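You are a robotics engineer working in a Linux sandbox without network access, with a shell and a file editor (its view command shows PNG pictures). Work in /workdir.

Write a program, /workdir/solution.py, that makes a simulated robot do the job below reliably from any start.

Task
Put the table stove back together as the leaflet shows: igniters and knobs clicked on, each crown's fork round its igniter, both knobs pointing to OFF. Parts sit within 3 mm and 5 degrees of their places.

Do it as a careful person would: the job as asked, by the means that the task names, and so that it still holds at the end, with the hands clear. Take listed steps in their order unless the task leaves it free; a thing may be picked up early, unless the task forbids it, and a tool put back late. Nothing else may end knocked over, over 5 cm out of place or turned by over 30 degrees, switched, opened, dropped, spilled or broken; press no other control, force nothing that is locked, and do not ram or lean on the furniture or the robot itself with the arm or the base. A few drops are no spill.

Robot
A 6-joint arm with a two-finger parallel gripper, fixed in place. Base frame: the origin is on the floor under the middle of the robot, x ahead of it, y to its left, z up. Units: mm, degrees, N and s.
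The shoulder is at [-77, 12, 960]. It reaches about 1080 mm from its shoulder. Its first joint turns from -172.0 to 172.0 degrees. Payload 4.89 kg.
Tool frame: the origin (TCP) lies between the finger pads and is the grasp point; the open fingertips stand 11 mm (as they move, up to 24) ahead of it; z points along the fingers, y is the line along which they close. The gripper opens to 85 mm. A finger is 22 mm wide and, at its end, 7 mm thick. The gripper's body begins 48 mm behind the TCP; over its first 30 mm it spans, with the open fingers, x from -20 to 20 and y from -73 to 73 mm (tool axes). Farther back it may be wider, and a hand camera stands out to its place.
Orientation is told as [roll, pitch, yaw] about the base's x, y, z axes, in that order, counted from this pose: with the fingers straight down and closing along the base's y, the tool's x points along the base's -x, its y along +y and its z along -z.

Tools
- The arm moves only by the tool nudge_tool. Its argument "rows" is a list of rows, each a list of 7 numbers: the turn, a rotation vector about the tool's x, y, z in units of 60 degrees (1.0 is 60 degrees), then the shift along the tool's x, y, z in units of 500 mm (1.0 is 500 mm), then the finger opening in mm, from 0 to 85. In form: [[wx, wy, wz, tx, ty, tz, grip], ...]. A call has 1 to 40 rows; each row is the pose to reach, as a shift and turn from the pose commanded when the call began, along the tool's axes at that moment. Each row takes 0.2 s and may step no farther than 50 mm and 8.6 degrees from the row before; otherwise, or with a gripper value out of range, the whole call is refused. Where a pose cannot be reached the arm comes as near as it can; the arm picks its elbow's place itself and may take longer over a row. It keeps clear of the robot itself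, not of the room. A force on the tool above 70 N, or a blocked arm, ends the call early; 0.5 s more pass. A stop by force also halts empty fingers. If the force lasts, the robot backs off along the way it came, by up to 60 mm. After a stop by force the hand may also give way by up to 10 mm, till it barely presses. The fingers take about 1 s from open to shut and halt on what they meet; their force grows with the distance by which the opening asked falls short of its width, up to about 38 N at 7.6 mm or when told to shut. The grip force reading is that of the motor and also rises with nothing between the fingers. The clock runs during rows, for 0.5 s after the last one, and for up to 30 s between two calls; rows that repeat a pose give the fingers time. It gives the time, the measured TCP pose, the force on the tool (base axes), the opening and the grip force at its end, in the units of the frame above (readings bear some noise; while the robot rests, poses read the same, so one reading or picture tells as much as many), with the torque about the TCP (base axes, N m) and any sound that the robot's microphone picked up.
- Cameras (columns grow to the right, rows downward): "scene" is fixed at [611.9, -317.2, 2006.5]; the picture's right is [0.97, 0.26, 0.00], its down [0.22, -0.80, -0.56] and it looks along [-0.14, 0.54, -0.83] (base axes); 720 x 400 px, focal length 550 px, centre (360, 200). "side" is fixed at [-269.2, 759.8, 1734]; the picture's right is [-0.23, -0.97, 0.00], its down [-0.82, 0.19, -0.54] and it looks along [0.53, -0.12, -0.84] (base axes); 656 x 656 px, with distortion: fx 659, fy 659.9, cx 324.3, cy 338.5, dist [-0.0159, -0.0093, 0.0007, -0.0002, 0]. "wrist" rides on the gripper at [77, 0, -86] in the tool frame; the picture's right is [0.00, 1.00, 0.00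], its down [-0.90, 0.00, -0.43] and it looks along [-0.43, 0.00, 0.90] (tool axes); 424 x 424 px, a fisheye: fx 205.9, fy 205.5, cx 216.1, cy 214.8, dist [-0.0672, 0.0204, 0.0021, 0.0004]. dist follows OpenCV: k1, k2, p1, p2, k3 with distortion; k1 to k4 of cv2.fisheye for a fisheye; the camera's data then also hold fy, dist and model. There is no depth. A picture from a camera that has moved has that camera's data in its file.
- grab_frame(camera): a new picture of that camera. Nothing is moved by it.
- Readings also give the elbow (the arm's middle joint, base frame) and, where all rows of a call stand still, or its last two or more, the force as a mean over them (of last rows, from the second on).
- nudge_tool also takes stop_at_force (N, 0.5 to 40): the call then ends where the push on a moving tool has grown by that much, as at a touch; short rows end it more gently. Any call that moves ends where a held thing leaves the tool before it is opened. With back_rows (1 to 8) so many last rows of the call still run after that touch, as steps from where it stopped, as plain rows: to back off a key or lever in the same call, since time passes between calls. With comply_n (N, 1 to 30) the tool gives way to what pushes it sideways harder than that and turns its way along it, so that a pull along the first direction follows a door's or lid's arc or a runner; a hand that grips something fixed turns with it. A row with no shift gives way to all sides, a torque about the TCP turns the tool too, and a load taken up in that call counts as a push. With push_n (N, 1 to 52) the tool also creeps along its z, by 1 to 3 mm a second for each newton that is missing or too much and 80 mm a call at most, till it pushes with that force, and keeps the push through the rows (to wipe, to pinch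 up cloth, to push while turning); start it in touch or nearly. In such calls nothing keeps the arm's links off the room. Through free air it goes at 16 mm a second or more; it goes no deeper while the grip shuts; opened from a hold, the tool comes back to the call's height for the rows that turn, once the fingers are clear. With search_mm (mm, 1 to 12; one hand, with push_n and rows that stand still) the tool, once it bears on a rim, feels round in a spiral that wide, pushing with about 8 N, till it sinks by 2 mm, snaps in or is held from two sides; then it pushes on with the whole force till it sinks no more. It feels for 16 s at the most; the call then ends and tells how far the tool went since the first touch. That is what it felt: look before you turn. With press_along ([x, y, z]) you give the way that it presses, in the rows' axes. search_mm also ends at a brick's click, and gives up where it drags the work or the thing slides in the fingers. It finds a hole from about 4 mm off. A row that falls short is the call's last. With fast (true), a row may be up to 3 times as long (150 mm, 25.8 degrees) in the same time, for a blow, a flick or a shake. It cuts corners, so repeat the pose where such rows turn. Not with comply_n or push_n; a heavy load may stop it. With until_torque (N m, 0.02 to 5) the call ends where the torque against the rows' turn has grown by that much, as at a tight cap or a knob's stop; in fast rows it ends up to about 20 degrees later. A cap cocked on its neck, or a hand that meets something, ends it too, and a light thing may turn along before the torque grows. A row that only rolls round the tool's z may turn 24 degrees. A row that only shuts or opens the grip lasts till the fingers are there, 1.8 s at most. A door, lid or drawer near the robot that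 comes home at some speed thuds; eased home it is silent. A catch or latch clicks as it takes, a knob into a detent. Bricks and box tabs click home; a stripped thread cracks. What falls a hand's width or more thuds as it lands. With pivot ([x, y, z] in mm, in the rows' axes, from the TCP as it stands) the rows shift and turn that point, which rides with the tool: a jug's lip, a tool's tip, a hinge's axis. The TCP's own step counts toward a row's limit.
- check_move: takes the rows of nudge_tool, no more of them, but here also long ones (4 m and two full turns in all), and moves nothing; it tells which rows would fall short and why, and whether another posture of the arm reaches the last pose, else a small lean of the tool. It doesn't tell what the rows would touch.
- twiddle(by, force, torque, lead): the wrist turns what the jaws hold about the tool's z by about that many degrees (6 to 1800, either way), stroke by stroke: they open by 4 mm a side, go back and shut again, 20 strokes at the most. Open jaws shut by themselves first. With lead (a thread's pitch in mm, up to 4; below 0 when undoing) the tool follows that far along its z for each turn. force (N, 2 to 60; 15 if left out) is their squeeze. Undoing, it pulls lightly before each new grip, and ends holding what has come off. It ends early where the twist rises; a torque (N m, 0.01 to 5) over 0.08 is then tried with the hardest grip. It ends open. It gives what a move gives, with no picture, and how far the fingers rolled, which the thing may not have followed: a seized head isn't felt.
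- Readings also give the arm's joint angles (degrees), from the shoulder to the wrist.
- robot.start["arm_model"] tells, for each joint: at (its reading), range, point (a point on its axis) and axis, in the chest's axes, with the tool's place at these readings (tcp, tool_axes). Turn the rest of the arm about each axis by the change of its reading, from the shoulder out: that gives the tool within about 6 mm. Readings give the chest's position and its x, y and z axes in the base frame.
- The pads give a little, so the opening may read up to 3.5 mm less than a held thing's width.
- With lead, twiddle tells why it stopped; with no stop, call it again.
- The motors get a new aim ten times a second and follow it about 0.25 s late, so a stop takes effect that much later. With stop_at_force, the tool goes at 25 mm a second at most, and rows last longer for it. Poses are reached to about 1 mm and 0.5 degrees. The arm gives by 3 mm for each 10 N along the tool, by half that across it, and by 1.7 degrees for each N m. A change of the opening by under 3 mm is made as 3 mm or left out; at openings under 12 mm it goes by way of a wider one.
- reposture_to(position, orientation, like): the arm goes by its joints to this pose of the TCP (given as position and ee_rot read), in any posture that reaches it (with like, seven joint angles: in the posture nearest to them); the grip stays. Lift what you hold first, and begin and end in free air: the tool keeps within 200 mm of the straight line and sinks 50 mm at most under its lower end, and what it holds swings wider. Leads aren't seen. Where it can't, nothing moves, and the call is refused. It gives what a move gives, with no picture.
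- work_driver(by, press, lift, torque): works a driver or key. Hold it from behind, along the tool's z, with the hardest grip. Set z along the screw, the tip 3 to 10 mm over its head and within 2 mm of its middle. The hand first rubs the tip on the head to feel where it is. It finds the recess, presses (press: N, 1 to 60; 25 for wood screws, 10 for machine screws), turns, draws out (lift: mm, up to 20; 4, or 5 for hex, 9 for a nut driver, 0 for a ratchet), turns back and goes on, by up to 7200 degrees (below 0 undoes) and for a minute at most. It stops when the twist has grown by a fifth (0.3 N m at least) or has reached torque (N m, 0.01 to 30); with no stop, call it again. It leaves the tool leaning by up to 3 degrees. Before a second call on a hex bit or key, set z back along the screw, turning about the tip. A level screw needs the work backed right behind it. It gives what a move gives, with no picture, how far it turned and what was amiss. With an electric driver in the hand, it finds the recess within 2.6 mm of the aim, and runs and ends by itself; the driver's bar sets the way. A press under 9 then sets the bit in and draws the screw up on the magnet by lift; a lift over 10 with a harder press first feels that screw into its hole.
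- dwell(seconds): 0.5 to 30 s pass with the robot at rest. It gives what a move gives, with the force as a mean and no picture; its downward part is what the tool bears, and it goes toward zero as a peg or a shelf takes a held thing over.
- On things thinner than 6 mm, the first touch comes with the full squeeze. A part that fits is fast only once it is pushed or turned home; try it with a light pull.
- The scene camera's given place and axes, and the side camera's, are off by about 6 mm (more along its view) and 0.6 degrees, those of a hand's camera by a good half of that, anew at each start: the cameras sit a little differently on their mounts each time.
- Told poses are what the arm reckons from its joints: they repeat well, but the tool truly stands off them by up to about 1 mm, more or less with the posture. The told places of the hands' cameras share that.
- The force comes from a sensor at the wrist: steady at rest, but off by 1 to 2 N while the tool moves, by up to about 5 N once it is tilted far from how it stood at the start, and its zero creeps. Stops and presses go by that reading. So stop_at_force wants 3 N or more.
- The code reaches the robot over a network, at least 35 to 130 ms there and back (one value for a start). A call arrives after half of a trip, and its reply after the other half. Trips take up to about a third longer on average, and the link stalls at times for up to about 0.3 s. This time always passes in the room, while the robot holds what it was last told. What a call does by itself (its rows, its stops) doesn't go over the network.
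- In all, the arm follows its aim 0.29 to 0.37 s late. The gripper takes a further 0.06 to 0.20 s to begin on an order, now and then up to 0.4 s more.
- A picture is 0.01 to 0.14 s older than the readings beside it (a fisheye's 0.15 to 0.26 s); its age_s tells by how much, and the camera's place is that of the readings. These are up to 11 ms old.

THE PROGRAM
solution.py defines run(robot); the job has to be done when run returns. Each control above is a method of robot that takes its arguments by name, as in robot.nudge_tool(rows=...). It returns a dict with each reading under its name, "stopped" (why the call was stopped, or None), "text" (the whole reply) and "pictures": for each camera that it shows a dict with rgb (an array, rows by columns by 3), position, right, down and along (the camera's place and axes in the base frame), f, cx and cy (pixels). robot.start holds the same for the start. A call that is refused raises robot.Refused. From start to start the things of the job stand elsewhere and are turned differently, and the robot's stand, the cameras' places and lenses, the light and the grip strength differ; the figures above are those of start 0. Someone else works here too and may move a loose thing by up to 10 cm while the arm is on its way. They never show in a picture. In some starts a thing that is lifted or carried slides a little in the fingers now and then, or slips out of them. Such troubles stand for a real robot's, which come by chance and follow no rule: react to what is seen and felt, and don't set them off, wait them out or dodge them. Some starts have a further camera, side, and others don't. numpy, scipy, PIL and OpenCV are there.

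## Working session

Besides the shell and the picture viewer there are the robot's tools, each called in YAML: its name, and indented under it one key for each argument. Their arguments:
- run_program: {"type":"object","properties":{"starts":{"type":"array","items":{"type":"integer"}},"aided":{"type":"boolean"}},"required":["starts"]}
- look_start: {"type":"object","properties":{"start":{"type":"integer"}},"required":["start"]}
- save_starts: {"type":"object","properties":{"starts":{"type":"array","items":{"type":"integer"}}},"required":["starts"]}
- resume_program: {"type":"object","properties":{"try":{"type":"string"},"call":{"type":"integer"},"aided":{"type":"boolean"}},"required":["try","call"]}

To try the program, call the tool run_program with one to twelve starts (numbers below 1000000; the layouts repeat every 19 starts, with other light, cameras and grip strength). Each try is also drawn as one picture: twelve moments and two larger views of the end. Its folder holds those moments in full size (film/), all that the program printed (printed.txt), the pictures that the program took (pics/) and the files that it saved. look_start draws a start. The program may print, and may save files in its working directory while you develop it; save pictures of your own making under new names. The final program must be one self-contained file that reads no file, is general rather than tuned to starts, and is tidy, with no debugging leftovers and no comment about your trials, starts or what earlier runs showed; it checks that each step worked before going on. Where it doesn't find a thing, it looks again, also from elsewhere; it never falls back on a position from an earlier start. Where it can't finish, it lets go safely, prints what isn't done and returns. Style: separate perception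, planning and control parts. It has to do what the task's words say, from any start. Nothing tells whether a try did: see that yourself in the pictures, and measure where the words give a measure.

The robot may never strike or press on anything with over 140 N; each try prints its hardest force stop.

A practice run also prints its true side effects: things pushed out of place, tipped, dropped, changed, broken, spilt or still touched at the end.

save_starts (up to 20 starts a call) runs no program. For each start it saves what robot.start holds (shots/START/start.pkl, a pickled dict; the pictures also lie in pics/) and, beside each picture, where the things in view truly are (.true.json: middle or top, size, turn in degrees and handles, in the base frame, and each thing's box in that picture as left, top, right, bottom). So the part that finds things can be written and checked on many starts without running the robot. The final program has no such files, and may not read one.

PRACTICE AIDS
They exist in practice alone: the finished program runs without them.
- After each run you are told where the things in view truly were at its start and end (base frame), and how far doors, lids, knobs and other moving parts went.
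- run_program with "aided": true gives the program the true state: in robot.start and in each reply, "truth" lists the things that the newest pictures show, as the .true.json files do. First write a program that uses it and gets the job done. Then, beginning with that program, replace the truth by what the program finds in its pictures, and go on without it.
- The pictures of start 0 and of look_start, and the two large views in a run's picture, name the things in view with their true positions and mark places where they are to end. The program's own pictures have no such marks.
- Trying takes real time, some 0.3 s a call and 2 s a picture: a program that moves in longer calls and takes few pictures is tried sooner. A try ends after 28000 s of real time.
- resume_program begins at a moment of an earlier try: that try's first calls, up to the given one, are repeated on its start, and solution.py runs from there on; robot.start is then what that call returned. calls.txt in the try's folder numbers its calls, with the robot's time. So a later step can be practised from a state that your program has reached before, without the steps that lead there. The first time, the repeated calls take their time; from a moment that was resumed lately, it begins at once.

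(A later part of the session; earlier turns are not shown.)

```bash
cd /workdir; cat src/30_vision.py src/33_room.py
```

```text
# ======================================================================================
# Perception: pictures, and fitting models to their edges
# ======================================================================================

NOMINAL_MOUNT = frame([77, 0, -86], [-0.431, 0, 0.902], [0, 1, 0])

Edges = namedtuple("Edges", "points tangents sides shades")
Fit = namedtuple("Fit", "pose support closure")


def sample(image, pixels):
    pixels = (pixels if pixels.ndim > 2 else pixels[None]).astype(np.float32)
    return cv2.remap(image, pixels[..., 0], pixels[..., 1], cv2.INTER_LINEAR)


def yellowness(colours):
    return (colours[..., 0] + colours[..., 1] - 2 * colours[..., 2]) / (colours.sum(-1) + 20)


class View:
    """A picture with its lens and its place; tool and opening are given for the hand's camera."""

    def __init__(self, picture, tool=None, opening=None, mount=NOMINAL_MOUNT):
        self.focal = np.array([picture["f"], picture.get("fy", picture["f"])])
        self.centre = np.array([picture["cx"], picture["cy"]])
        self.fisheye = picture.get("model") == "fisheye"
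        self.dist = np.asarray(picture.get("dist", np.zeros(5)), float)
        self.tool = tool
        self.pose = frame(picture["position"], picture["along"], picture["right"]) if tool is None else tool @ mount
        self.image = cv2.GaussianBlur(np.asarray(picture["rgb"], np.float32), (0, 0), 0.7)
        self.slopes = [cv2.Sobel(self.image, cv2.CV_32F, 1 - axis, axis, scale=1 / 8) for axis in (0, 1)]
        self.clear = self.clear_area(opening)
        self.steepness = np.sqrt((self.slopes[0] ** 2 + self.slopes[1] ** 2).mean(2))
        self.grain = max(float(np.median(self.steepness[self.clear > 0])), 0.4)

    @property
    def eye(self):
        return self.pose[:3, 3]

    def pixels(self, points, pose=None):
        local = apply(inverse(self.pose if pose is None else pose), points)
        radial = np.hypot(local[..., 0], local[..., 1]) + 1e-9
        angle, k = np.arctan2(radial, local[..., 2]), self.dist
        if self.fisheye:
            radius = angle * np.polyval([*k[3::-1], 1], angle ** 2)
        else:
            radius = np.tan(np.minimum(angle, 1.1))
            radius = radius * np.polyval([k[4], k[1], k[0], 1], np.minimum(radius, 1) ** 2)
        return local[..., :2] * (radius / radial)[..., None] * self.focal + self.centre

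    def clear_area(self, opening):
        """One where the picture shows the room, nought at its border and on the gripper."""
        rows, columns = np.indices(self.image.shape[:2])
        clear = np.zeros(rows.shape, np.float32)
        clear[4:-4, 4:-4] = 1
        if self.fisheye:
            clear[np.hypot(columns - self.centre[0], rows - self.centre[1]) > self.focal[0]] = 0
        if self.tool is not None:
            for solid in hand_solids(round(opening))[2:]:
                points = np.vstack([line[0] for line in solid.lines(3)])
                outline = cv2.convexHull(np.round(self.pixels(apply(self.tool, points))).astype(np.int32))
                cv2.fillConvexPoly(clear, outline, 0)
        return cv2.erode(clear, np.ones((5, 5)))

    def read(self, image, points):
        return sample(image, self.pixels(points))[0]

    def shows(self, points):
        return self.read(self.clear, points) > 0.99

    def pixel_size(self, pose):
        return np.linalg.norm(pose[:3, 3] - self.eye) / self.focal[0]


def edges_from(eye, solids, spacing):
    """The edge points of the solids that can be seen from the eye.

    sides tells on which side of an outline the thing lies (1 or -1); it is 0 on inner edges.
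    """
    points, tangents, shades = [], [], []
    for solid in solids:
        for line in solid.edges(apply(inverse(solid.pose), eye), solid.spacing or spacing):
            points.append(apply(solid.pose, line[0]))
            tangents.append(line[1] @ solid.pose[:3, :3].T)
            shades += [solid.shade] * len(line[0])
    points, tangents, shades = np.vstack(points), np.vstack(tangents), np.array(shades)
    sight = unit(eye - points)
    across = np.cross(tangents, sight)
    step = 0.4 * unit(across)
    hidden = [blocked(solids, points + side * step + 1.5 * sight, sight) for side in (1, -1)]
    solid = [blocked(solids, points + side * step - 200 * sight, sight) for side in (1, -1)]
    sides = solid[0].astype(int) - solid[1]
    seen = ~(hidden[0] & hidden[1]) & (np.linalg.norm(across, axis=1) > 0.25)
    return Edges(points[seen], tangents[seen], sides[seen], shades[seen])


def visible_edges(model, pose, view, covers=()):
    """The model's edges worth seeking in a view; covers are (model, pose) of things in the way."""
    eye = apply(inverse(pose), view.eye)
    edges = edges_from(eye, model.solids, max(1.5, np.linalg.norm(eye) / 100))
    world = apply(pose, edges.points)
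    keep = view.shows(world)
    if model.shade == BLACK:
        keep &= (edges.sides != 0) | (edges.shades == WHITE)
    sight = unit(view.eye - world)
    for cover, cover_pose in covers:
        back = inverse(cover_pose)
        for side in (-2, 2):
            beside = world + side * unit(np.cross(edges.tangents @ pose[:3, :3].T, sight)) + 3 * sight
            keep &= ~blocked(cover.solids, apply(back, beside), sight @ back[:3, :3].T)
    return Edges(*(field[keep] for field in edges))


def seek_edges(edges, pose, view, reach):
    """For each edge point the best step in the picture within reach (px): place, normal, weight."""
    pixels = view.pixels(apply(pose, edges.points))
    along = unit(view.pixels(apply(pose, edges.points + 0.1 * edges.tangents)) - pixels)
    normals = along[:, ::-1] * [-1, 1]
    offsets = np.arange(-reach - 0.5, reach + 0.51, 0.5)
    places = pixels[:, None] + offsets[None, :, None] * normals[:, None]
    gx, gy = (sample(slope, places) for slope in view.slopes)
    across = gx * normals[:, None, :1] + gy * normals[:, None, 1:]
    energy, total = (across ** 2).mean(2), (gx ** 2 + gy ** 2).mean(2)
    strength = np.sqrt(energy) / view.grain
    quality = strength * (energy / (total + 1e-9)) ** 2
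    dark_side = np.where(edges.shades == BLACK, edges.sides, 0)[:, None]
    quality = quality * (dark_side * across.sum(2) <= 0)
    inner = strength[:, 1:-1]
    merit = ((inner >= strength[:, :-2]) & (inner > strength[:, 2:])) * quality[:, 1:-1]
    merit = merit / (merit + 6) * np.exp(-0.5 * (offsets[1:-1] / reach) ** 2)
    rows, best = np.arange(len(pixels)), merit.argmax(1) + 1
    before, peak, after = (strength[rows, best + step] for step in (-1, 0, 1))
    offset = offsets[best] + 0.25 * np.clip((before - after) / (before - 2 * peak + after - 1e-9), -1, 1)
    weight = (merit.max(1) > 0) * quality[rows, best] ** 2 / (quality[rows, best] ** 2 + 9)
    return pixels + offset[:, None] * normals, normals, weight


def fit(model, guess, views, spread, reaches=(5, 3, 2, 1.5), covers=(), mount_spread=None, pivot=None):
    """Moves the model from the guess till its edges lie on those of the views.

    spread: how far the guess may be off along and about the axes of the pivot, or else of the model.
    With mount_spread the place of the camera on the hand is fitted too, and the views are moved.
    The support tells for each view what share of the edges is found (nan if none is in view),
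    the closure the same for the side of the thing on which the fewest are found.
    """
    spreads = np.r_[spread, mount_spread if mount_spread is not None else []]
    places = [view.pose for view in views]
    state = np.zeros(len(spreads))
    pivot = guess if pivot is None else pivot
    offside = inverse(pivot) @ guess

    def poses(values):
        return pivot @ twist(values[:6]) @ offside, twist(values[6:]) if len(values) > 6 else np.eye(4)

    def misses(values):
        pose, moved = poses(values)
        return np.concatenate([((views[i].pixels(apply(pose, seen[i].points), places[i] @ moved) - at) * normal).sum(1)
                               for i, (at, normal, _) in found.items()])

    for index, reach in enumerate(reaches):
        pose, moved = poses(state)
        if index % 2 == 0:
            seen = [visible_edges(model, pose, view, covers) for view in views]
        found = {i: seek_edges(edges, pose, views[i], reach) for i, edges in enumerate(seen) if len(edges.points) > 7}
        if not found:
            return Fit(pose, np.full(len(views), np.nan), 0.0)
        miss = misses(state)
        slopes = np.column_stack([misses(state + 0.01 * axis) - miss for axis in np.eye(len(state))]) / 0.01
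        trust = np.concatenate([weight for _, _, weight in found.values()])
        step = np.zeros(len(state))
        for softness in np.array([1.2, 0.8, 0.6, 0.5, 0.5]) * reach:
            weights = trust / (1 + ((miss + slopes @ step) / softness) ** 2) ** 2
            normal = slopes.T @ (slopes * weights[:, None]) + np.diag(spreads ** -2.0)
            step = -np.linalg.solve(normal, slopes.T @ (weights * miss) + state / spreads ** 2)
        state = state + step
        for view, place in zip(views, places):
            view.pose = place @ poses(state)[1]
    agreement = trust / (1 + (misses(state) / 0.9) ** 4)
    support = np.full(len(views), np.nan)
    counts = np.cumsum([len(seen[i].points) for i in found])
    support[list(found)] = [share.mean() for share in np.split(agreement, counts[:-1])]
    pose, sides = poses(state)[0], []
    for i in found:
        across = np.cross(seen[i].tangents, unit(apply(inverse(pose), views[i].eye) - seen[i].points))
        outward = across * np.sign(np.sum(across * (seen[i].points - [0, 0, model.height / 2]), 1))[:, None]
        outward = outward @ pose[:3, :3].T
        ahead = heading(pose[:3, 2] if is_lying(pose) else pose[:3, 0])
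        sides += list(np.round((np.degrees(np.arctan2(outward[:, 1], outward[:, 0])) - ahead) / 90).astype(int) % 4)
    return Fit(pose, support, min(agreement[np.equal(sides, side)].mean() for side in set(sides)))


# ======================================================================================
# Perception: what is known of the room
# ======================================================================================

Sighting = namedtuple("Sighting", "model pose score")
Hold = namedtuple("Hold", "model pose width")

# Scores at which a sighting is believed at once, where nothing better is found, and where the hand
# has just left the part.
SURE, LIKELY, FAINT = 0.42, 0.3, 0.17

# Scores of things that weren't seen, but left somewhere by the hand.
PLACED, DROPPED = 1.0, 0.9


def ranked(sightings):
    return sorted(sightings, key=lambda sighting: -sighting.score)


def middle_of(sighting):
    return sighting.model.middle(sighting.pose)


def apart(a, b):
    """The level distance between the middles of two sightings."""
    return float(np.linalg.norm((middle_of(a) - middle_of(b))[:2]))


def is_same(a, b):
    return a.model is b.model and apart(a, b) < 15


def distinct(sightings, distance):
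    """The sightings from the best down, without those that repeat a better one."""
    kept = []
    for sighting in ranked(sightings):
        if not any(apart(sighting, other) < distance and abs(tilt_of(sighting.pose) - tilt_of(other.pose)) < 30
                   for other in kept):
            kept.append(sighting)
    return kept


def overlaps(sighting, other):
    """Whether two sightings are at one place, as seen from above."""
    if apart(sighting, other) > 0.8 * max(sighting.model.radius, other.model.radius, 12) + 5:
        return False
    if sighting.model.radius < 20 and other.model.is_large:
        return distance_to(other.model.solids, apply(inverse(other.pose), [middle_of(sighting)]))[0] < 14
    return True


class Room:
    """The poses of the things that stay, and the likely places of the loose parts.

    While the room is upset, the part that is being fitted may lie any way up and on top of others.
    """

    def __init__(self, shoulder):
        self.shoulder = shoulder
        self.stove = self.mats = self.leaflet = None
        self.loose, self.fitted = [], []
        self.misses = []
        self.upset = False

    @property
    def top(self):
        return USUAL_STOVE_TOP if self.stove is None else self.stove[2, 3]

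    @property
    def table(self):
        return self.top - STOVE_HEIGHT

    def azimuth(self, point):
        return heading(np.asarray(point)[:2] - self.shoulder[:2])

    def row_frame(self):
        """A frame on the stove's top with x away from the robot and y along the row of stove and mats."""
        if self.mats is not None:
            return raised(self.mats, STOVE_HEIGHT)
        azimuth = self.azimuth(self.stove[:3, 3])
        return shift(*self.stove[:3, 3]) @ turn(z=azimuth + wrap(heading(self.stove[:3, 0]) - azimuth, 90))

    def seat(self, job):
        return Sighting(job.model, self.stove @ job.seat, PLACED)

    def unfitted(self):
        return [job for job in JOBS if job not in self.fitted]

    def covers(self):
        """The things that stay where they are and can hide others, as (model, pose); the stove first."""
        fixed = [(STOVE, self.stove), (LEAFLET, self.leaflet)] + [self.seat(job)[:2] for job in self.fitted]
        return [(model, pose) for model, pose in fixed if pose is not None]

    def things(self, but=None):
        """All that may be in the hand's way."""
        if self.stove is None:
            return []
        return self.covers() + [other[:2] for other in self.loose if but is None or not is_same(other, but)]

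    def hints(self, model):
        return ranked(sighting for sighting in self.loose if sighting.model is model)

    def is_well_known(self, hint):
        """Whether a hint is good, and among the best few of its kind, of which only so many are loose."""
        better = sum(other.score > hint.score for other in self.hints(hint.model))
        return hint.score > 0.5 and better < sum(job.model is hint.model for job in self.unfitted())

    def neighbours(self, sighting):
        """The fitted parts and the well known loose ones of other kinds that are near a sighting."""
        def is_near(other):
            return apart(sighting, other) < sighting.model.radius + other.model.radius + 15

        return list(filter(is_near, map(self.seat, self.fitted))) + [
            other for other in self.loose
            if other.model is not sighting.model and is_near(other) and self.is_well_known(other)]

    def forget(self, sighting):
        self.loose = [other for other in self.loose if not is_same(other, sighting)]

    def note(self, sighting):
        """Enters a sighting in place of the weaker ones that it contradicts."""
        self.forget(sighting)
        self.loose = [other for other in self.loose if not overlaps(sighting, other) or self.is_well_known(other)]
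        self.loose.append(sighting)

    def note_fall(self, model, point):
        """Enters a part as lying, any way up, somewhere near the spot under the point."""
        floor = self.top if self.is_over_stove(point) else self.table + MAT_HEIGHT
        self.loose.append(Sighting(model, shift(*point[:2], floor), DROPPED))
        self.upset = True

    def missed_grasps(self, sighting):
        """The poses in which the hand has failed to take the part where it is."""
        return [tool for other, tool in self.misses
                if is_same(other, sighting) and is_lying(other.pose) == is_lying(sighting.pose)]

    def is_over_stove(self, point, margin=0):
        return (np.abs(apply(inverse(self.stove), point)[:2]) < STOVE_HALF + margin).all()

    def is_on_table(self, sighting):
        """Whether a sighting is near enough to the stove to be one of its parts."""
        x, y, _ = apply(inverse(self.row_frame()), middle_of(sighting))
        return -270 < x < 420 and abs(y) < 640

    def is_seated(self, job, sighting):
        step = untwist(inverse(self.seat(job).pose) @ sighting.pose)
        turned = abs(wrap(step[5], job.model.symmetry)) if job.model.symmetry else 0
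        play = 2.1 if job.model is RING else 2.8
        return np.linalg.norm(step[:3]) < play and max(tilt_of(sighting.pose), turned) < 4.5

    def floors_under(self, model, pose):
        """The heights of the level faces on which a part may be resting or leaning."""
        sighting, points = Sighting(model, pose, 0), apply(pose, model.hull)
        bearers = [other[:2] for other in self.neighbours(sighting)
                   if tilt_of(other.pose) < 10 and other.model is not IGNITER]
        bearers += [(STOVE, self.stove)] if self.is_over_stove(model.middle(pose), model.radius) else []
        bearers += [] if self.mats is None else [(MATS, self.mats)]
        heights = np.full(len(points), self.table)
        for bearer, place in bearers:
            for solid in bearer.solids:
                local = apply(inverse(place @ solid.pose), points) * [1, 1, 0] + solid.top * UP
                heights = np.where(solid.distance(local) < 2, np.maximum(heights, place[2, 3] + solid.top), heights)
        floors = set(np.round(heights, 1))
        floors |= {self.table + MAT_HEIGHT} if self.mats is None and heights.min() < self.top - 10 else set()
        floors |= {self.seat(job).pose[2, 3] for job in JOBS if is_same(self.seat(job), sighting)}
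        return np.array(sorted(floors))

    def plausibility(self, sighting):
        """From 0 to 1: how well a sighting goes with what else is known."""
        core, others = apply(sighting.pose, sighting.model.core), self.neighbours(sighting)
        depths = [distance_to(model.solids, apply(inverse(pose), core))
                  for model, pose in [(STOVE, self.stove)] + [other[:2] for other in others]]
        buried = np.mean(np.min(depths, 0) < -0.5)
        twins = [other for other in others if is_same(sighting, other) and (sighting.pose - other.pose)[2, 3] < 6]
        if twins or not self.is_on_table(sighting):
            return 0.0
        doubts = any(overlaps(sighting, other) for other in others) + len(self.missed_grasps(sighting))
        return ramp(buried, 0.45, 0.2) * 0.85 ** doubts
```

```bash
cd /workdir; cat src/35_search.py
```

```text
# ======================================================================================
# Perception: finding things
# ======================================================================================


@lru_cache(maxsize=None)
def outline_from_above(model, index):
    """Points and inward normals of the edges by which a resting thing is spotted."""
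    rest = (model.rests + model.spills)[index]
    edges = edges_from(apply(inverse(rest.pose), 3000 * UP), model.solids, 1.5)
    points, tangents = apply(rest.pose, edges.points), edges.tangents @ rest.pose[:3, :3].T
    keep = (np.abs(points[:, 2] - rest.face) < 7) & (np.abs(tangents[:, 2]) < 0.9)
    if model.shade in (BLACK, WHITE, BRASS):
        keep &= edges.sides != 0
    normals = unit(np.cross(tangents, UP)) * np.where(edges.sides < 0, -1, 1)[:, None]
    return points[keep], normals[keep]


class Overhead:
    """A view laid out flat at one height, to spot outlines in."""

    def __init__(self, view, centre, radius, level, cell):
        self.eye, self.level, self.cell = view.eye, level, cell
        self.corner = np.asarray(centre[:2]) - radius
        x, y = np.meshgrid(*(corner + np.arange(0, 2 * radius, cell) for corner in self.corner))
        pixels = view.pixels(np.dstack([x, y, level + 0 * x]))
        image, clear = sample(view.image, pixels), sample(view.clear, pixels) > 0.99
        clear = cv2.erode(clear.astype(np.float32), np.ones((3, 3)))
        colours, yellow = self.slope(np.log(image + 15)), self.slope(yellowness(image))
        grey = colours.mean(2)
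        fields = {BLACK: -grey / np.hypot(abs(grey), 0.06), WHITE: grey / np.hypot(abs(grey), 0.015),
                  BRASS: yellow / np.hypot(abs(yellow), 0.04),
                  None: (colours ** 2).mean(2) / ((abs(colours) ** 2).mean(2) + 0.02 ** 2)}
        self.fields = {shade: cv2.GaussianBlur(self.planes(field * clear), (0, 0), 0.6)
                       for shade, field in fields.items()}

    @staticmethod
    def slope(image):
        return cv2.Sobel(image, cv2.CV_32F, 1, 0, scale=1 / 8) + 1j * cv2.Sobel(image, cv2.CV_32F, 0, 1, scale=1 / 8)

    @staticmethod
    def planes(field):
        return np.dstack([field.real, field.imag]).astype(np.float32)

    def matches(self, model, index, count):
        """The poses at which a rest of the model suits the edges best."""
        rest, signed = (model.rests + model.spills)[index], model.shade in (BLACK, WHITE, BRASS)
        field = self.fields[model.shade if signed else None]
        points, normals = outline_from_above(model, index)
        scale = 1 / (1 - rest.face / (self.eye[2] - self.level))
        half = int(np.hypot(*points[:, :2].T).max() * scale / self.cell) + 2
        field = cv2.copyMakeBorder(field, half, half, half, half, cv2.BORDER_CONSTANT)
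        scores = []
        for angle in rest.turns:
            spin = np.exp(1j * np.radians(angle))
            places = (points[:, 0] + 1j * points[:, 1]) * spin * scale / self.cell + half * (1 + 1j)
            template = np.zeros((2 * half + 1,) * 2, complex)
            np.add.at(template, (np.round(places.imag).astype(int), np.round(places.real).astype(int)),
                      ((normals[:, 0] + 1j * normals[:, 1]) * spin) ** (1 if signed else 2) / len(points))
            scores.append(cv2.matchTemplate(field, self.planes(template), cv2.TM_CCORR))
        best, turns = np.max(scores, 0), np.argmax(scores, 0)
        found = []
        for _ in range(count):
            _, score, _, (column, row) = cv2.minMaxLoc(best)
            if score < 0.2:
                break
            cv2.circle(best, (column, row), max(4, half // 2), 0, -1)
            place = self.eye[:2] + (self.corner + self.cell * np.array([column, row]) - self.eye[:2]) / scale
            found.append((score, shift(*place, self.level) @ turn(z=rest.turns[turns[row, column]]) @ rest.pose))
        return found


def outline(model, pose, view, spacing):
    """Points on a thing's outline in a view, and the way outward from each."""
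    eye = apply(inverse(pose), view.eye)
    edges = edges_from(eye, model.solids, spacing)
    outward = -edges.sides[:, None] * unit(np.cross(edges.tangents, eye - edges.points))
    return apply(pose, edges.points[edges.sides != 0]), outward[edges.sides != 0] @ pose[:3, :3].T


def unhidden(model, pose, view, covers):
    """The share of a thing that none of the covers hides."""
    points = apply(pose, model.core)
    hidden = [blocked(cover.solids, apply(inverse(place), points), unit(view.eye - points) @ place[:3, :3])
              for cover, place in covers]
    return 1 - np.any(hidden, 0).mean()


def shade_merit(model, pose, view):
    """From 0 to 1: how well the colours on a black or brass thing and round it suit its model."""
    if model.shade not in (BLACK, BRASS):
        return 1.0

    def colours_at(points):
        return view.read(view.image, points)[view.shows(points)]

    def colours_on(shade):
        return colours_at(np.vstack([apply(pose @ solid.pose, solid.core())
                                     for solid in model.solids if solid.shade == shade]))

    points, outward = outline(model, pose, view, 4)
    own, around = colours_on(model.shade), colours_at(points + 3 * view.pixel_size(pose) * outward)
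    if not len(own) or not len(around):
        return 0.0
    if model.shade == BRASS:
        return ramp(np.median(yellowness(own)), 0.05, 0.17)
    brightness = np.median(own.sum(1)) + 1
    darkness = ramp(brightness / (np.median(around.sum(1)) + 1), 0.9, 0.6)
    mark = colours_on(WHITE) if model is KNOB else []
    return darkness * (ramp(np.median(mark.sum(1)) / brightness, -1, 2.2) if len(mark) else 1)


def white_merit(model, pose, view):
    """How much a place looks like a small white thing: alone, bright, and with a faint shadow round it."""
    (points, outward), pixel = outline(model, pose, view, 2.5), view.pixel_size(pose)
    shown = view.shows(points + 2 * pixel * outward)
    if shown.mean() < 0.5:
        return 0.0

    def ring(image, margin):
        return view.read(image, (points + margin * outward)[shown])

    inside, near, far = (np.log(ring(view.image, margin).mean(1) + 10) for margin in (-4, 1.2 * pixel + 0.5, 9))
    clutter = np.percentile([ring(view.steepness, 3 * pixel + margin) for margin in (0, 3, 6, 9)], 92)
    alone = max(-0.3, np.log((np.median(ring(view.steepness, 0)) + view.grain) / (clutter + view.grain)))
    return 0.4 * alone + 0.2 * np.tanh((inside - near) / 0.12).mean() + 0.3 * np.tanh((far - near) / 0.04).mean()


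def fork_turn(crown, views):
    """A crown's pose turned to where its prongs show best, as two bright ridges, and whether they show clearly."""
    (body, *prongs), angles = crown.model.solids, np.arange(0, 360, 2)
    lines = np.add.outer([(prong.low[0] + prong.high[0]) / 2 for prong in prongs],
                         1j * np.linspace(-body.radius - 1, prongs[0].low[1] + 1.5, 8))
    places = np.array([np.multiply.outer(np.exp(1j * np.radians(angles)), lines + side) for side in (-4, 0, 4)])
    points = np.column_stack([places.real.ravel(), places.imag.ravel(), np.full(places.size, prongs[0].top - 0.5)])
    world, ridges = apply(crown.pose, points), 0
    for view in views:
        seen = view.shows(world) & ~body.blocks(points, unit(apply(inverse(crown.pose), view.eye) - points))
        left, middle, right = np.log(view.read(view.image, world).mean(1) + 10).reshape(places.shape)
        ridge = np.tanh((middle - (left + right) / 2 - abs(left - right) / 4) / 0.08)
        ridges += (ridge * seen.reshape(places.shape).all(0)).mean(-1)
    clarity = ridges.min(1)
    return crown.pose @ turn(z=angles[clarity.argmax()]), clarity.max() > 0.28 * np.sqrt(len(views))


def sight(model, guess, views, spread, reaches, covers=(), pivot=None, handicap=0.0):
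    """Fits the model and scores the fit from 0 to 1; the handicap is taken off the share of edges found."""
    result = fit(model, guess, views, spread, reaches, covers, pivot=pivot)
    if np.isnan(result.support).all():
        return Sighting(model, guess, 0.0)
    shown = np.array([view.shows(apply(result.pose, model.hull)).mean() for view in views])
    weights = shown / max(shown.sum(), 0.7)
    edges = 0.6 * weights @ np.nan_to_num(result.support) + 0.4 * result.closure - handicap
    if model.shade == WHITE:
        weights = weights * [unhidden(model, result.pose, view, covers) for view in views]
        looks = weights @ [white_merit(model, result.pose, view) for view in views] / max(weights.sum(), 0.6)
        score = np.tanh(max(0, 0.6 * edges + looks - 0.05))
    else:
        score = edges * max(shade_merit(model, result.pose, view) for view in views)
    return Sighting(model, result.pose, score * ramp(shown.max(), 0.3, 0.7))


def proposals(model, overheads, count, room=None):
    """Rough sightings in views laid out flat; spills are among them once something has fallen."""
    ways = len(model.rests) + (len(model.spills) if room and room.upset else 0)
    return distinct((Sighting(model, pose, score) for overhead in overheads for index in range(ways)
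                     for score, pose in overhead.matches(model, index, count)), 4 * overheads[0].cell)


def levels(room):
    """The heights at which parts are sought, each with a test of the places where there is a floor so high."""
    burners = apply(room.stove, [(burner.x, BURNER_Y, 0) for burner in BURNERS])
    found = [(room.table + MAT_HEIGHT / 2, lambda point: not room.is_over_stove(point)), (room.top, room.is_over_stove)]
    return found + [(room.top + height, lambda point: np.linalg.norm((burners - point)[:, :2], axis=1).min() < 60)
                    for height in (16, 36) if room.upset]


class Inspection:
    """Finds the pose of a resting part in close views."""

    def __init__(self, model, views, room):
        self.model, self.views, self.room, self.covers = model, views, room, room.covers()

    def weighed(self, sighting):
        return sighting._replace(score=sighting.score * self.room.plausibility(sighting))

    def flat(self, pose, floor, reaches):
        guess = self.model.settled(pose, floor)
        return self.weighed(sight(self.model, guess, self.views, [3, 3, 0.4, 0.1, 0.1, 8], reaches, self.covers,
                                  shift(*self.model.middle(guess))))

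    def free(self, pose, reaches):
        """Any pose; it scores less than a flat one, and less still if it could hardly rest so."""
        floors = self.room.floors_under(self.model, pose)
        model, pose, score = sight(self.model, pose, self.views, [4, 4, 4, 8, 8, 8], reaches, self.covers,
                                   handicap=0.06 if len(floors) > 1 else 0.12)
        astray = max(floors[0] - model.lowest(pose), model.lowest(pose) - floors[-1])
        if astray > 4:
            score *= 0.8 * ramp(astray, 20, 6)
        if model is IGNITER and not is_lying(pose):
            score *= 0.7
        return self.weighed(Sighting(model, raised(pose, np.clip(floors[0] - model.lowest(pose), 0, 3)), score))

    def on_best_floor(self, pose, reaches):
        floors = self.room.floors_under(self.model, pose)
        gaps = np.abs(floors - self.model.lowest(pose))
        return ranked(self.flat(pose, floor, reaches) for floor in floors[gaps < gaps.min() + 9])[0]

    def turns(self, pose, step):
        return [pose @ spin for spin in spins(step if self.model.symmetry == 360 else 360)]

    def tipped(self, pose, angles, step):
        """The pose tipped about the part's middle by each of the angles, to all sides."""
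        middle = shift(z=self.model.height / 2)
        return [pose @ middle @ spin @ turn(x=angle) @ inverse(middle @ spin)
                for angle, spin in product(angles, spins(step))]

    def polished(self, pose):
        return ranked([self.on_best_floor(pose, (3, 2, 1.5, 1.5)), self.free(pose, (4, 3, 2, 1.5))])[0]

    def refined(self, pose):
        """The pose set right by the views; a round thing isn't spun about its axis, and none is turned over."""
        better = self.polished(pose).pose
        if angle_between(better[:3, 2], pose[:3, 2]) > 30:
            better = self.free(pose, (4, 3, 2, 1.5)).pose
        return better if self.model.symmetry else frame(better[:3, 3], better[:3, 2], pose[:3, 0])

    def tumbled(self, sighting):
        """Sightings of the part any way up, round about the middle of a rough one."""
        model = self.model
        floor = np.r_[middle_of(sighting)[:2], model.lowest(sighting.pose)]
        angles = (7, 14, 22, 32, 45) if model.is_large else range(40, 161, 24)
        start = sighting.pose if model.is_large else np.eye(4)
        rough = ranked(self.free(model.resting_at(guess, floor), (8, 6, 4)) for pose in self.turns(start, 90)
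                       for guess in self.tipped(pose, angles, 30))
        return ranked(self.free(pose, (5, 3, 2)) for one in rough[:5] for pose in self.turns(one.pose, 20))

    def best(self, guesses):
        """The best sighting that can be reached from any of the guessed poses."""
        reaches = (4, 3, 2, 2) if self.model is IGNITER else (8, 6, 4, 3, 2)
        rough = distinct((self.on_best_floor(pose, reaches) for pose in guesses), 4)[:4]
        flat = distinct((self.on_best_floor(pose, (3, 2)) for sighting in rough
                         for pose in self.turns(sighting.pose, 15)), 4)
        tilted = ranked(self.free(guess, (6, 4, 3)) for sighting in flat
                        for pose in self.turns(sighting.pose, 24 if sighting is flat[0] else 120)
                        for guess in [pose] + self.tipped(pose, () if self.model.is_large else (18,), 60))
        best = ranked(self.polished(sighting.pose) for sighting in flat[:2] + tilted[:4])[0]
        if self.room.upset and 0.1 < best.score < 0.5:
            best = ranked([best] + [self.polished(sighting.pose) for sighting in self.tumbled(best)[:3]])[0]
        return self.with_fork(best) if self.model in CROWNS and tilt_of(best.pose) < 45 else best

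    def with_fork(self, crown):
        """The crown turned by its fork; it stays in doubt unless that shows clearly."""
        pose, clear = fork_turn(crown, self.views)
        turned = self.polished(pose)
        score = max(crown.score, turned.score)
        return turned._replace(score=score if clear else min(score, (SURE + LIKELY) / 2))

    def is_mistaken(self, sighting):
        """Whether a weak sighting is better explained by a part that looks alike."""
        alike = {job.model for job in JOBS if job.model is not self.model and job.model.shade == self.model.shade
                 and 0.5 < job.model.radius / self.model.radius < 2}
        return 0.2 < sighting.score < 0.6 and any(
            Inspection(model, self.views, self.room).best([sighting.pose, shift(*sighting.pose[:3, 3])]).score
            > sighting.score + 0.05 for model in alike)

    def near(self, hint, radius):
        """The best sighting within the radius of a hint."""
        guesses = [hint]
        for level, has_floor in levels(self.room):
            overheads = [Overhead(view, middle_of(hint), radius + self.model.radius, level, 1.2) for view in self.views]
            guesses += ranked(self.weighed(guess) for guess in proposals(self.model, overheads, 4, self.room)
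                              if has_floor(middle_of(guess)))[:8]
        if self.model is IGNITER and hint.score == PLACED and is_lying(hint.pose):
            guesses = [guess for guess in guesses if is_lying(guess.pose)]
        sighting = self.best([guess.pose for guess in guesses if guess.score > 0])
        return sighting._replace(score=0.0) if self.is_mistaken(sighting) else sighting

    def on_seat(self, job):
        """The part as it lies on its seat; it counts as level and rightly turned unless clearly seen not to be."""
        seat = self.room.seat(job).pose
        guesses = self.turns(seat, 180) if job.model is KNOB else [seat]
        flat = ranked(self.flat(guess, seat[2, 3], (3, 2, 1.5, 1.5)) for guess in guesses)[0]
        free = self.free(flat.pose, (4, 3, 2, 1.5))
        sighting = free if free.score > flat.score + 0.1 else flat
        if job.model in CROWNS:
            turned, clear = fork_turn(sighting, self.views)
            if clear and gap(turned, sighting.pose)[1] > 7:
                return sighting._replace(pose=turned)
        return sighting


def spot_parts(wanted, views, room, level, has_floor):
    """Likely places of the wanted models in views from high above, with spare guesses.

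    Things that are easily told come first, and the others aren't sought where these or known ones lie.
    """
    overheads = [Overhead(view, view.eye, 1.05 * (view.eye[2] - level), level, 2.0) for view in views]
    known = [room.seat(job) for job in room.fitted] + list(filter(room.is_well_known, room.loose))
    taken, found = [] if room.upset else known, []
    for model in sorted(set(wanted), key=lambda model: (-model.radius, model.name)):
        sightings = []
        for guess in proposals(model, overheads, 10 if model is IGNITER else 3, room):
            middle = middle_of(guess)
            if not has_floor(middle) or any(overlaps(guess, other) for other in taken) or len(sightings) > 40:
                continue
            near = sorted((view for view in views if view.shows([middle])[0]),
                          key=lambda view: np.linalg.norm(view.eye - middle))[:3]
            shade = max((shade_merit(model, guess.pose, view) for view in near), default=0)
            if shade > 0.3 and room.plausibility(guess) > 0:
                sighting = sight(model, guess.pose, near, [4, 4, 4, 7, 7, 7], (4, 3, 2, 1.5), room.covers())
                sightings.append(sighting._replace(score=(2 * sighting.score + shade * guess.score) / 3))
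        own = []
        for sighting in ranked(sightings):
            if sighting.score > 0.25 and not any(overlaps(sighting, other) for other in own):
                own.append(sighting)
        taken += [sighting for sighting in own[:wanted.count(model)] if sighting.score > 0.4]
        found += own[:wanted.count(model) + 3]
    return found


def spot_mats(views, row, stove):
    """The pose of the two mats, which are sought to both sides of the stove, or None."""
    fits = [fit(MATS, row @ turn(z=yaw) @ shift(x, y, -STOVE_HEIGHT), views, [8, 8, 0.5, 0.05, 0.05, 2],
                (6, 4, 3, 2, 1.5), [(STOVE, stove)])
            for yaw, x, y in product(range(-10, 11, 5), (-14, 0, 14), (-14, 0, 14))]
    support, pose = max(((np.nansum(result.support) / max(np.isfinite(result.support).sum(), 3), result.pose)
                         for result in fits), key=lambda pair: pair[0])
    return frame(np.r_[pose[:2, 3], stove[2, 3] - STOVE_HEIGHT], UP, pose[:3, 0]) if support > 0.39 else None


def spot_leaflet(views, row, stove):
    """The pose of the leaflet, which is sought beyond the stove, or None."""
    for yaw, x, y in product((0, 14, -14, 28, -28), (270, 230, 310), (-60, 0, -120, 60, 120)):
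        result = fit(LEAFLET, row @ shift(x, y, -STOVE_HEIGHT) @ turn(z=yaw), views, [30, 40, 1, 0.1, 0.1, 6],
                     (12, 8, 5, 3, 2), [(STOVE, stove)])
        if np.nansum(result.support) > 0.62 * max(np.isfinite(result.support).sum(), 2):
            return result.pose
    return None


def stove_guesses(views):
    """Poses of the stove that pictures from afar suggest, the likeliest first."""
    overheads = [Overhead(view, [400, 200], 800, USUAL_STOVE_TOP, 4.0) for view in views]
    return [guess.pose for guess in distinct(proposals(STOVE, overheads, 2), 100)]


def spot_stove(view, covers=()):
    """The stove's pose in a view from above it, or None."""
    for level in USUAL_STOVE_TOP + np.array([0, -25, 25]):
        guesses = proposals(STOVE, [Overhead(view, view.eye, 400, level, 3.0)], 2)
        fits = [fit(STOVE, guess.pose @ turn(z=angle), [view], [20, 20, 10, 1, 1, 5], (8, 5, 3, 2), covers)
                for guess in guesses for angle in (0, 180)]
        good = [result for result in fits if result.support[0] > 0.45]
        if good:
            return max(good, key=lambda result: result.support[0]).pose
    return None


def calibrate(stove, views):
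    """The stove's exact pose and the camera's place on the hand, or None if the views disagree."""
    result = fit(STOVE, stove, views, [10, 10, 10, 0.3, 0.3, 3], (10, 8, 6, 4, 3, 2, 1.5, 1.5),
                 mount_spread=[4, 4, 6, 0.6, 0.6, 0.6])
    if not (result.support > 0.4).all():
        return None
    level = shift(*result.pose[:3, 3]) @ turn(z=heading(result.pose[:3, 0]))
    return level, inverse(views[0].tool) @ views[0].pose


def spot_held(hold, view):
    """The held part's pose in the hand, where it may have slid or swung between the pads."""
    pads, model = view.tool @ shift(z=tip_length(hold.width) - 5), hold.model
    in_pads = inverse(pads) @ view.tool @ hold.pose
    swivels = (0, 3.5, -3.5, 7, -7) if model is RING else (0,)

    def best_of(slides):
        fits = [fit(model, pads @ twist(slide) @ in_pads, [view], [1.5, 0.7, 1, 1, 2, 1.5], (5, 4, 3, 2, 1.5),
                    pivot=pads) for slide in slides]
        return max(((np.nan_to_num(result.support[0]), result.pose) for result in fits), key=lambda pair: pair[0])

    support, pose = best_of([0, 0, 0, 0, 0, swivel] for swivel in swivels)
    wider = best_of([x, 0, z, 0, swing, swivel] for swivel in swivels[:3] for swing in (0, -8, 8, -16, 16)
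                    for x, z in ((0, 0), (0, 4), (-4, 0), (4, 0)))
    if wider[0] > support + 0.15:
        support, pose = wider
    distance, angle = gap(pads, pose @ inverse(in_pads))
    moved = model.is_large or distance > 2 or angle > 3
    return inverse(view.tool) @ pose if support > 0.25 and moved else hold.pose


def socket_darkness(pose, view):
    """How much darker than its rim the middle of the igniter's end is that faces the camera."""
    eye = apply(inverse(pose), view.eye)
    end, across = IGNITER.height * (eye[2] > IGNITER.height / 2), unit(np.cross(eye, UP))
    places = np.array([x * across + (end + z) * UP for x in np.arange(-3, 3.1, 0.5) for z in np.arange(-4, 4.1, 0.5)])
    left, middle, right = (view.read(view.image, apply(pose, places + side * across)).sum(1) + 1
                           for side in (-3.8, 0, 3.8))
    return float((1 - middle / np.minimum(left, right)).max())
```

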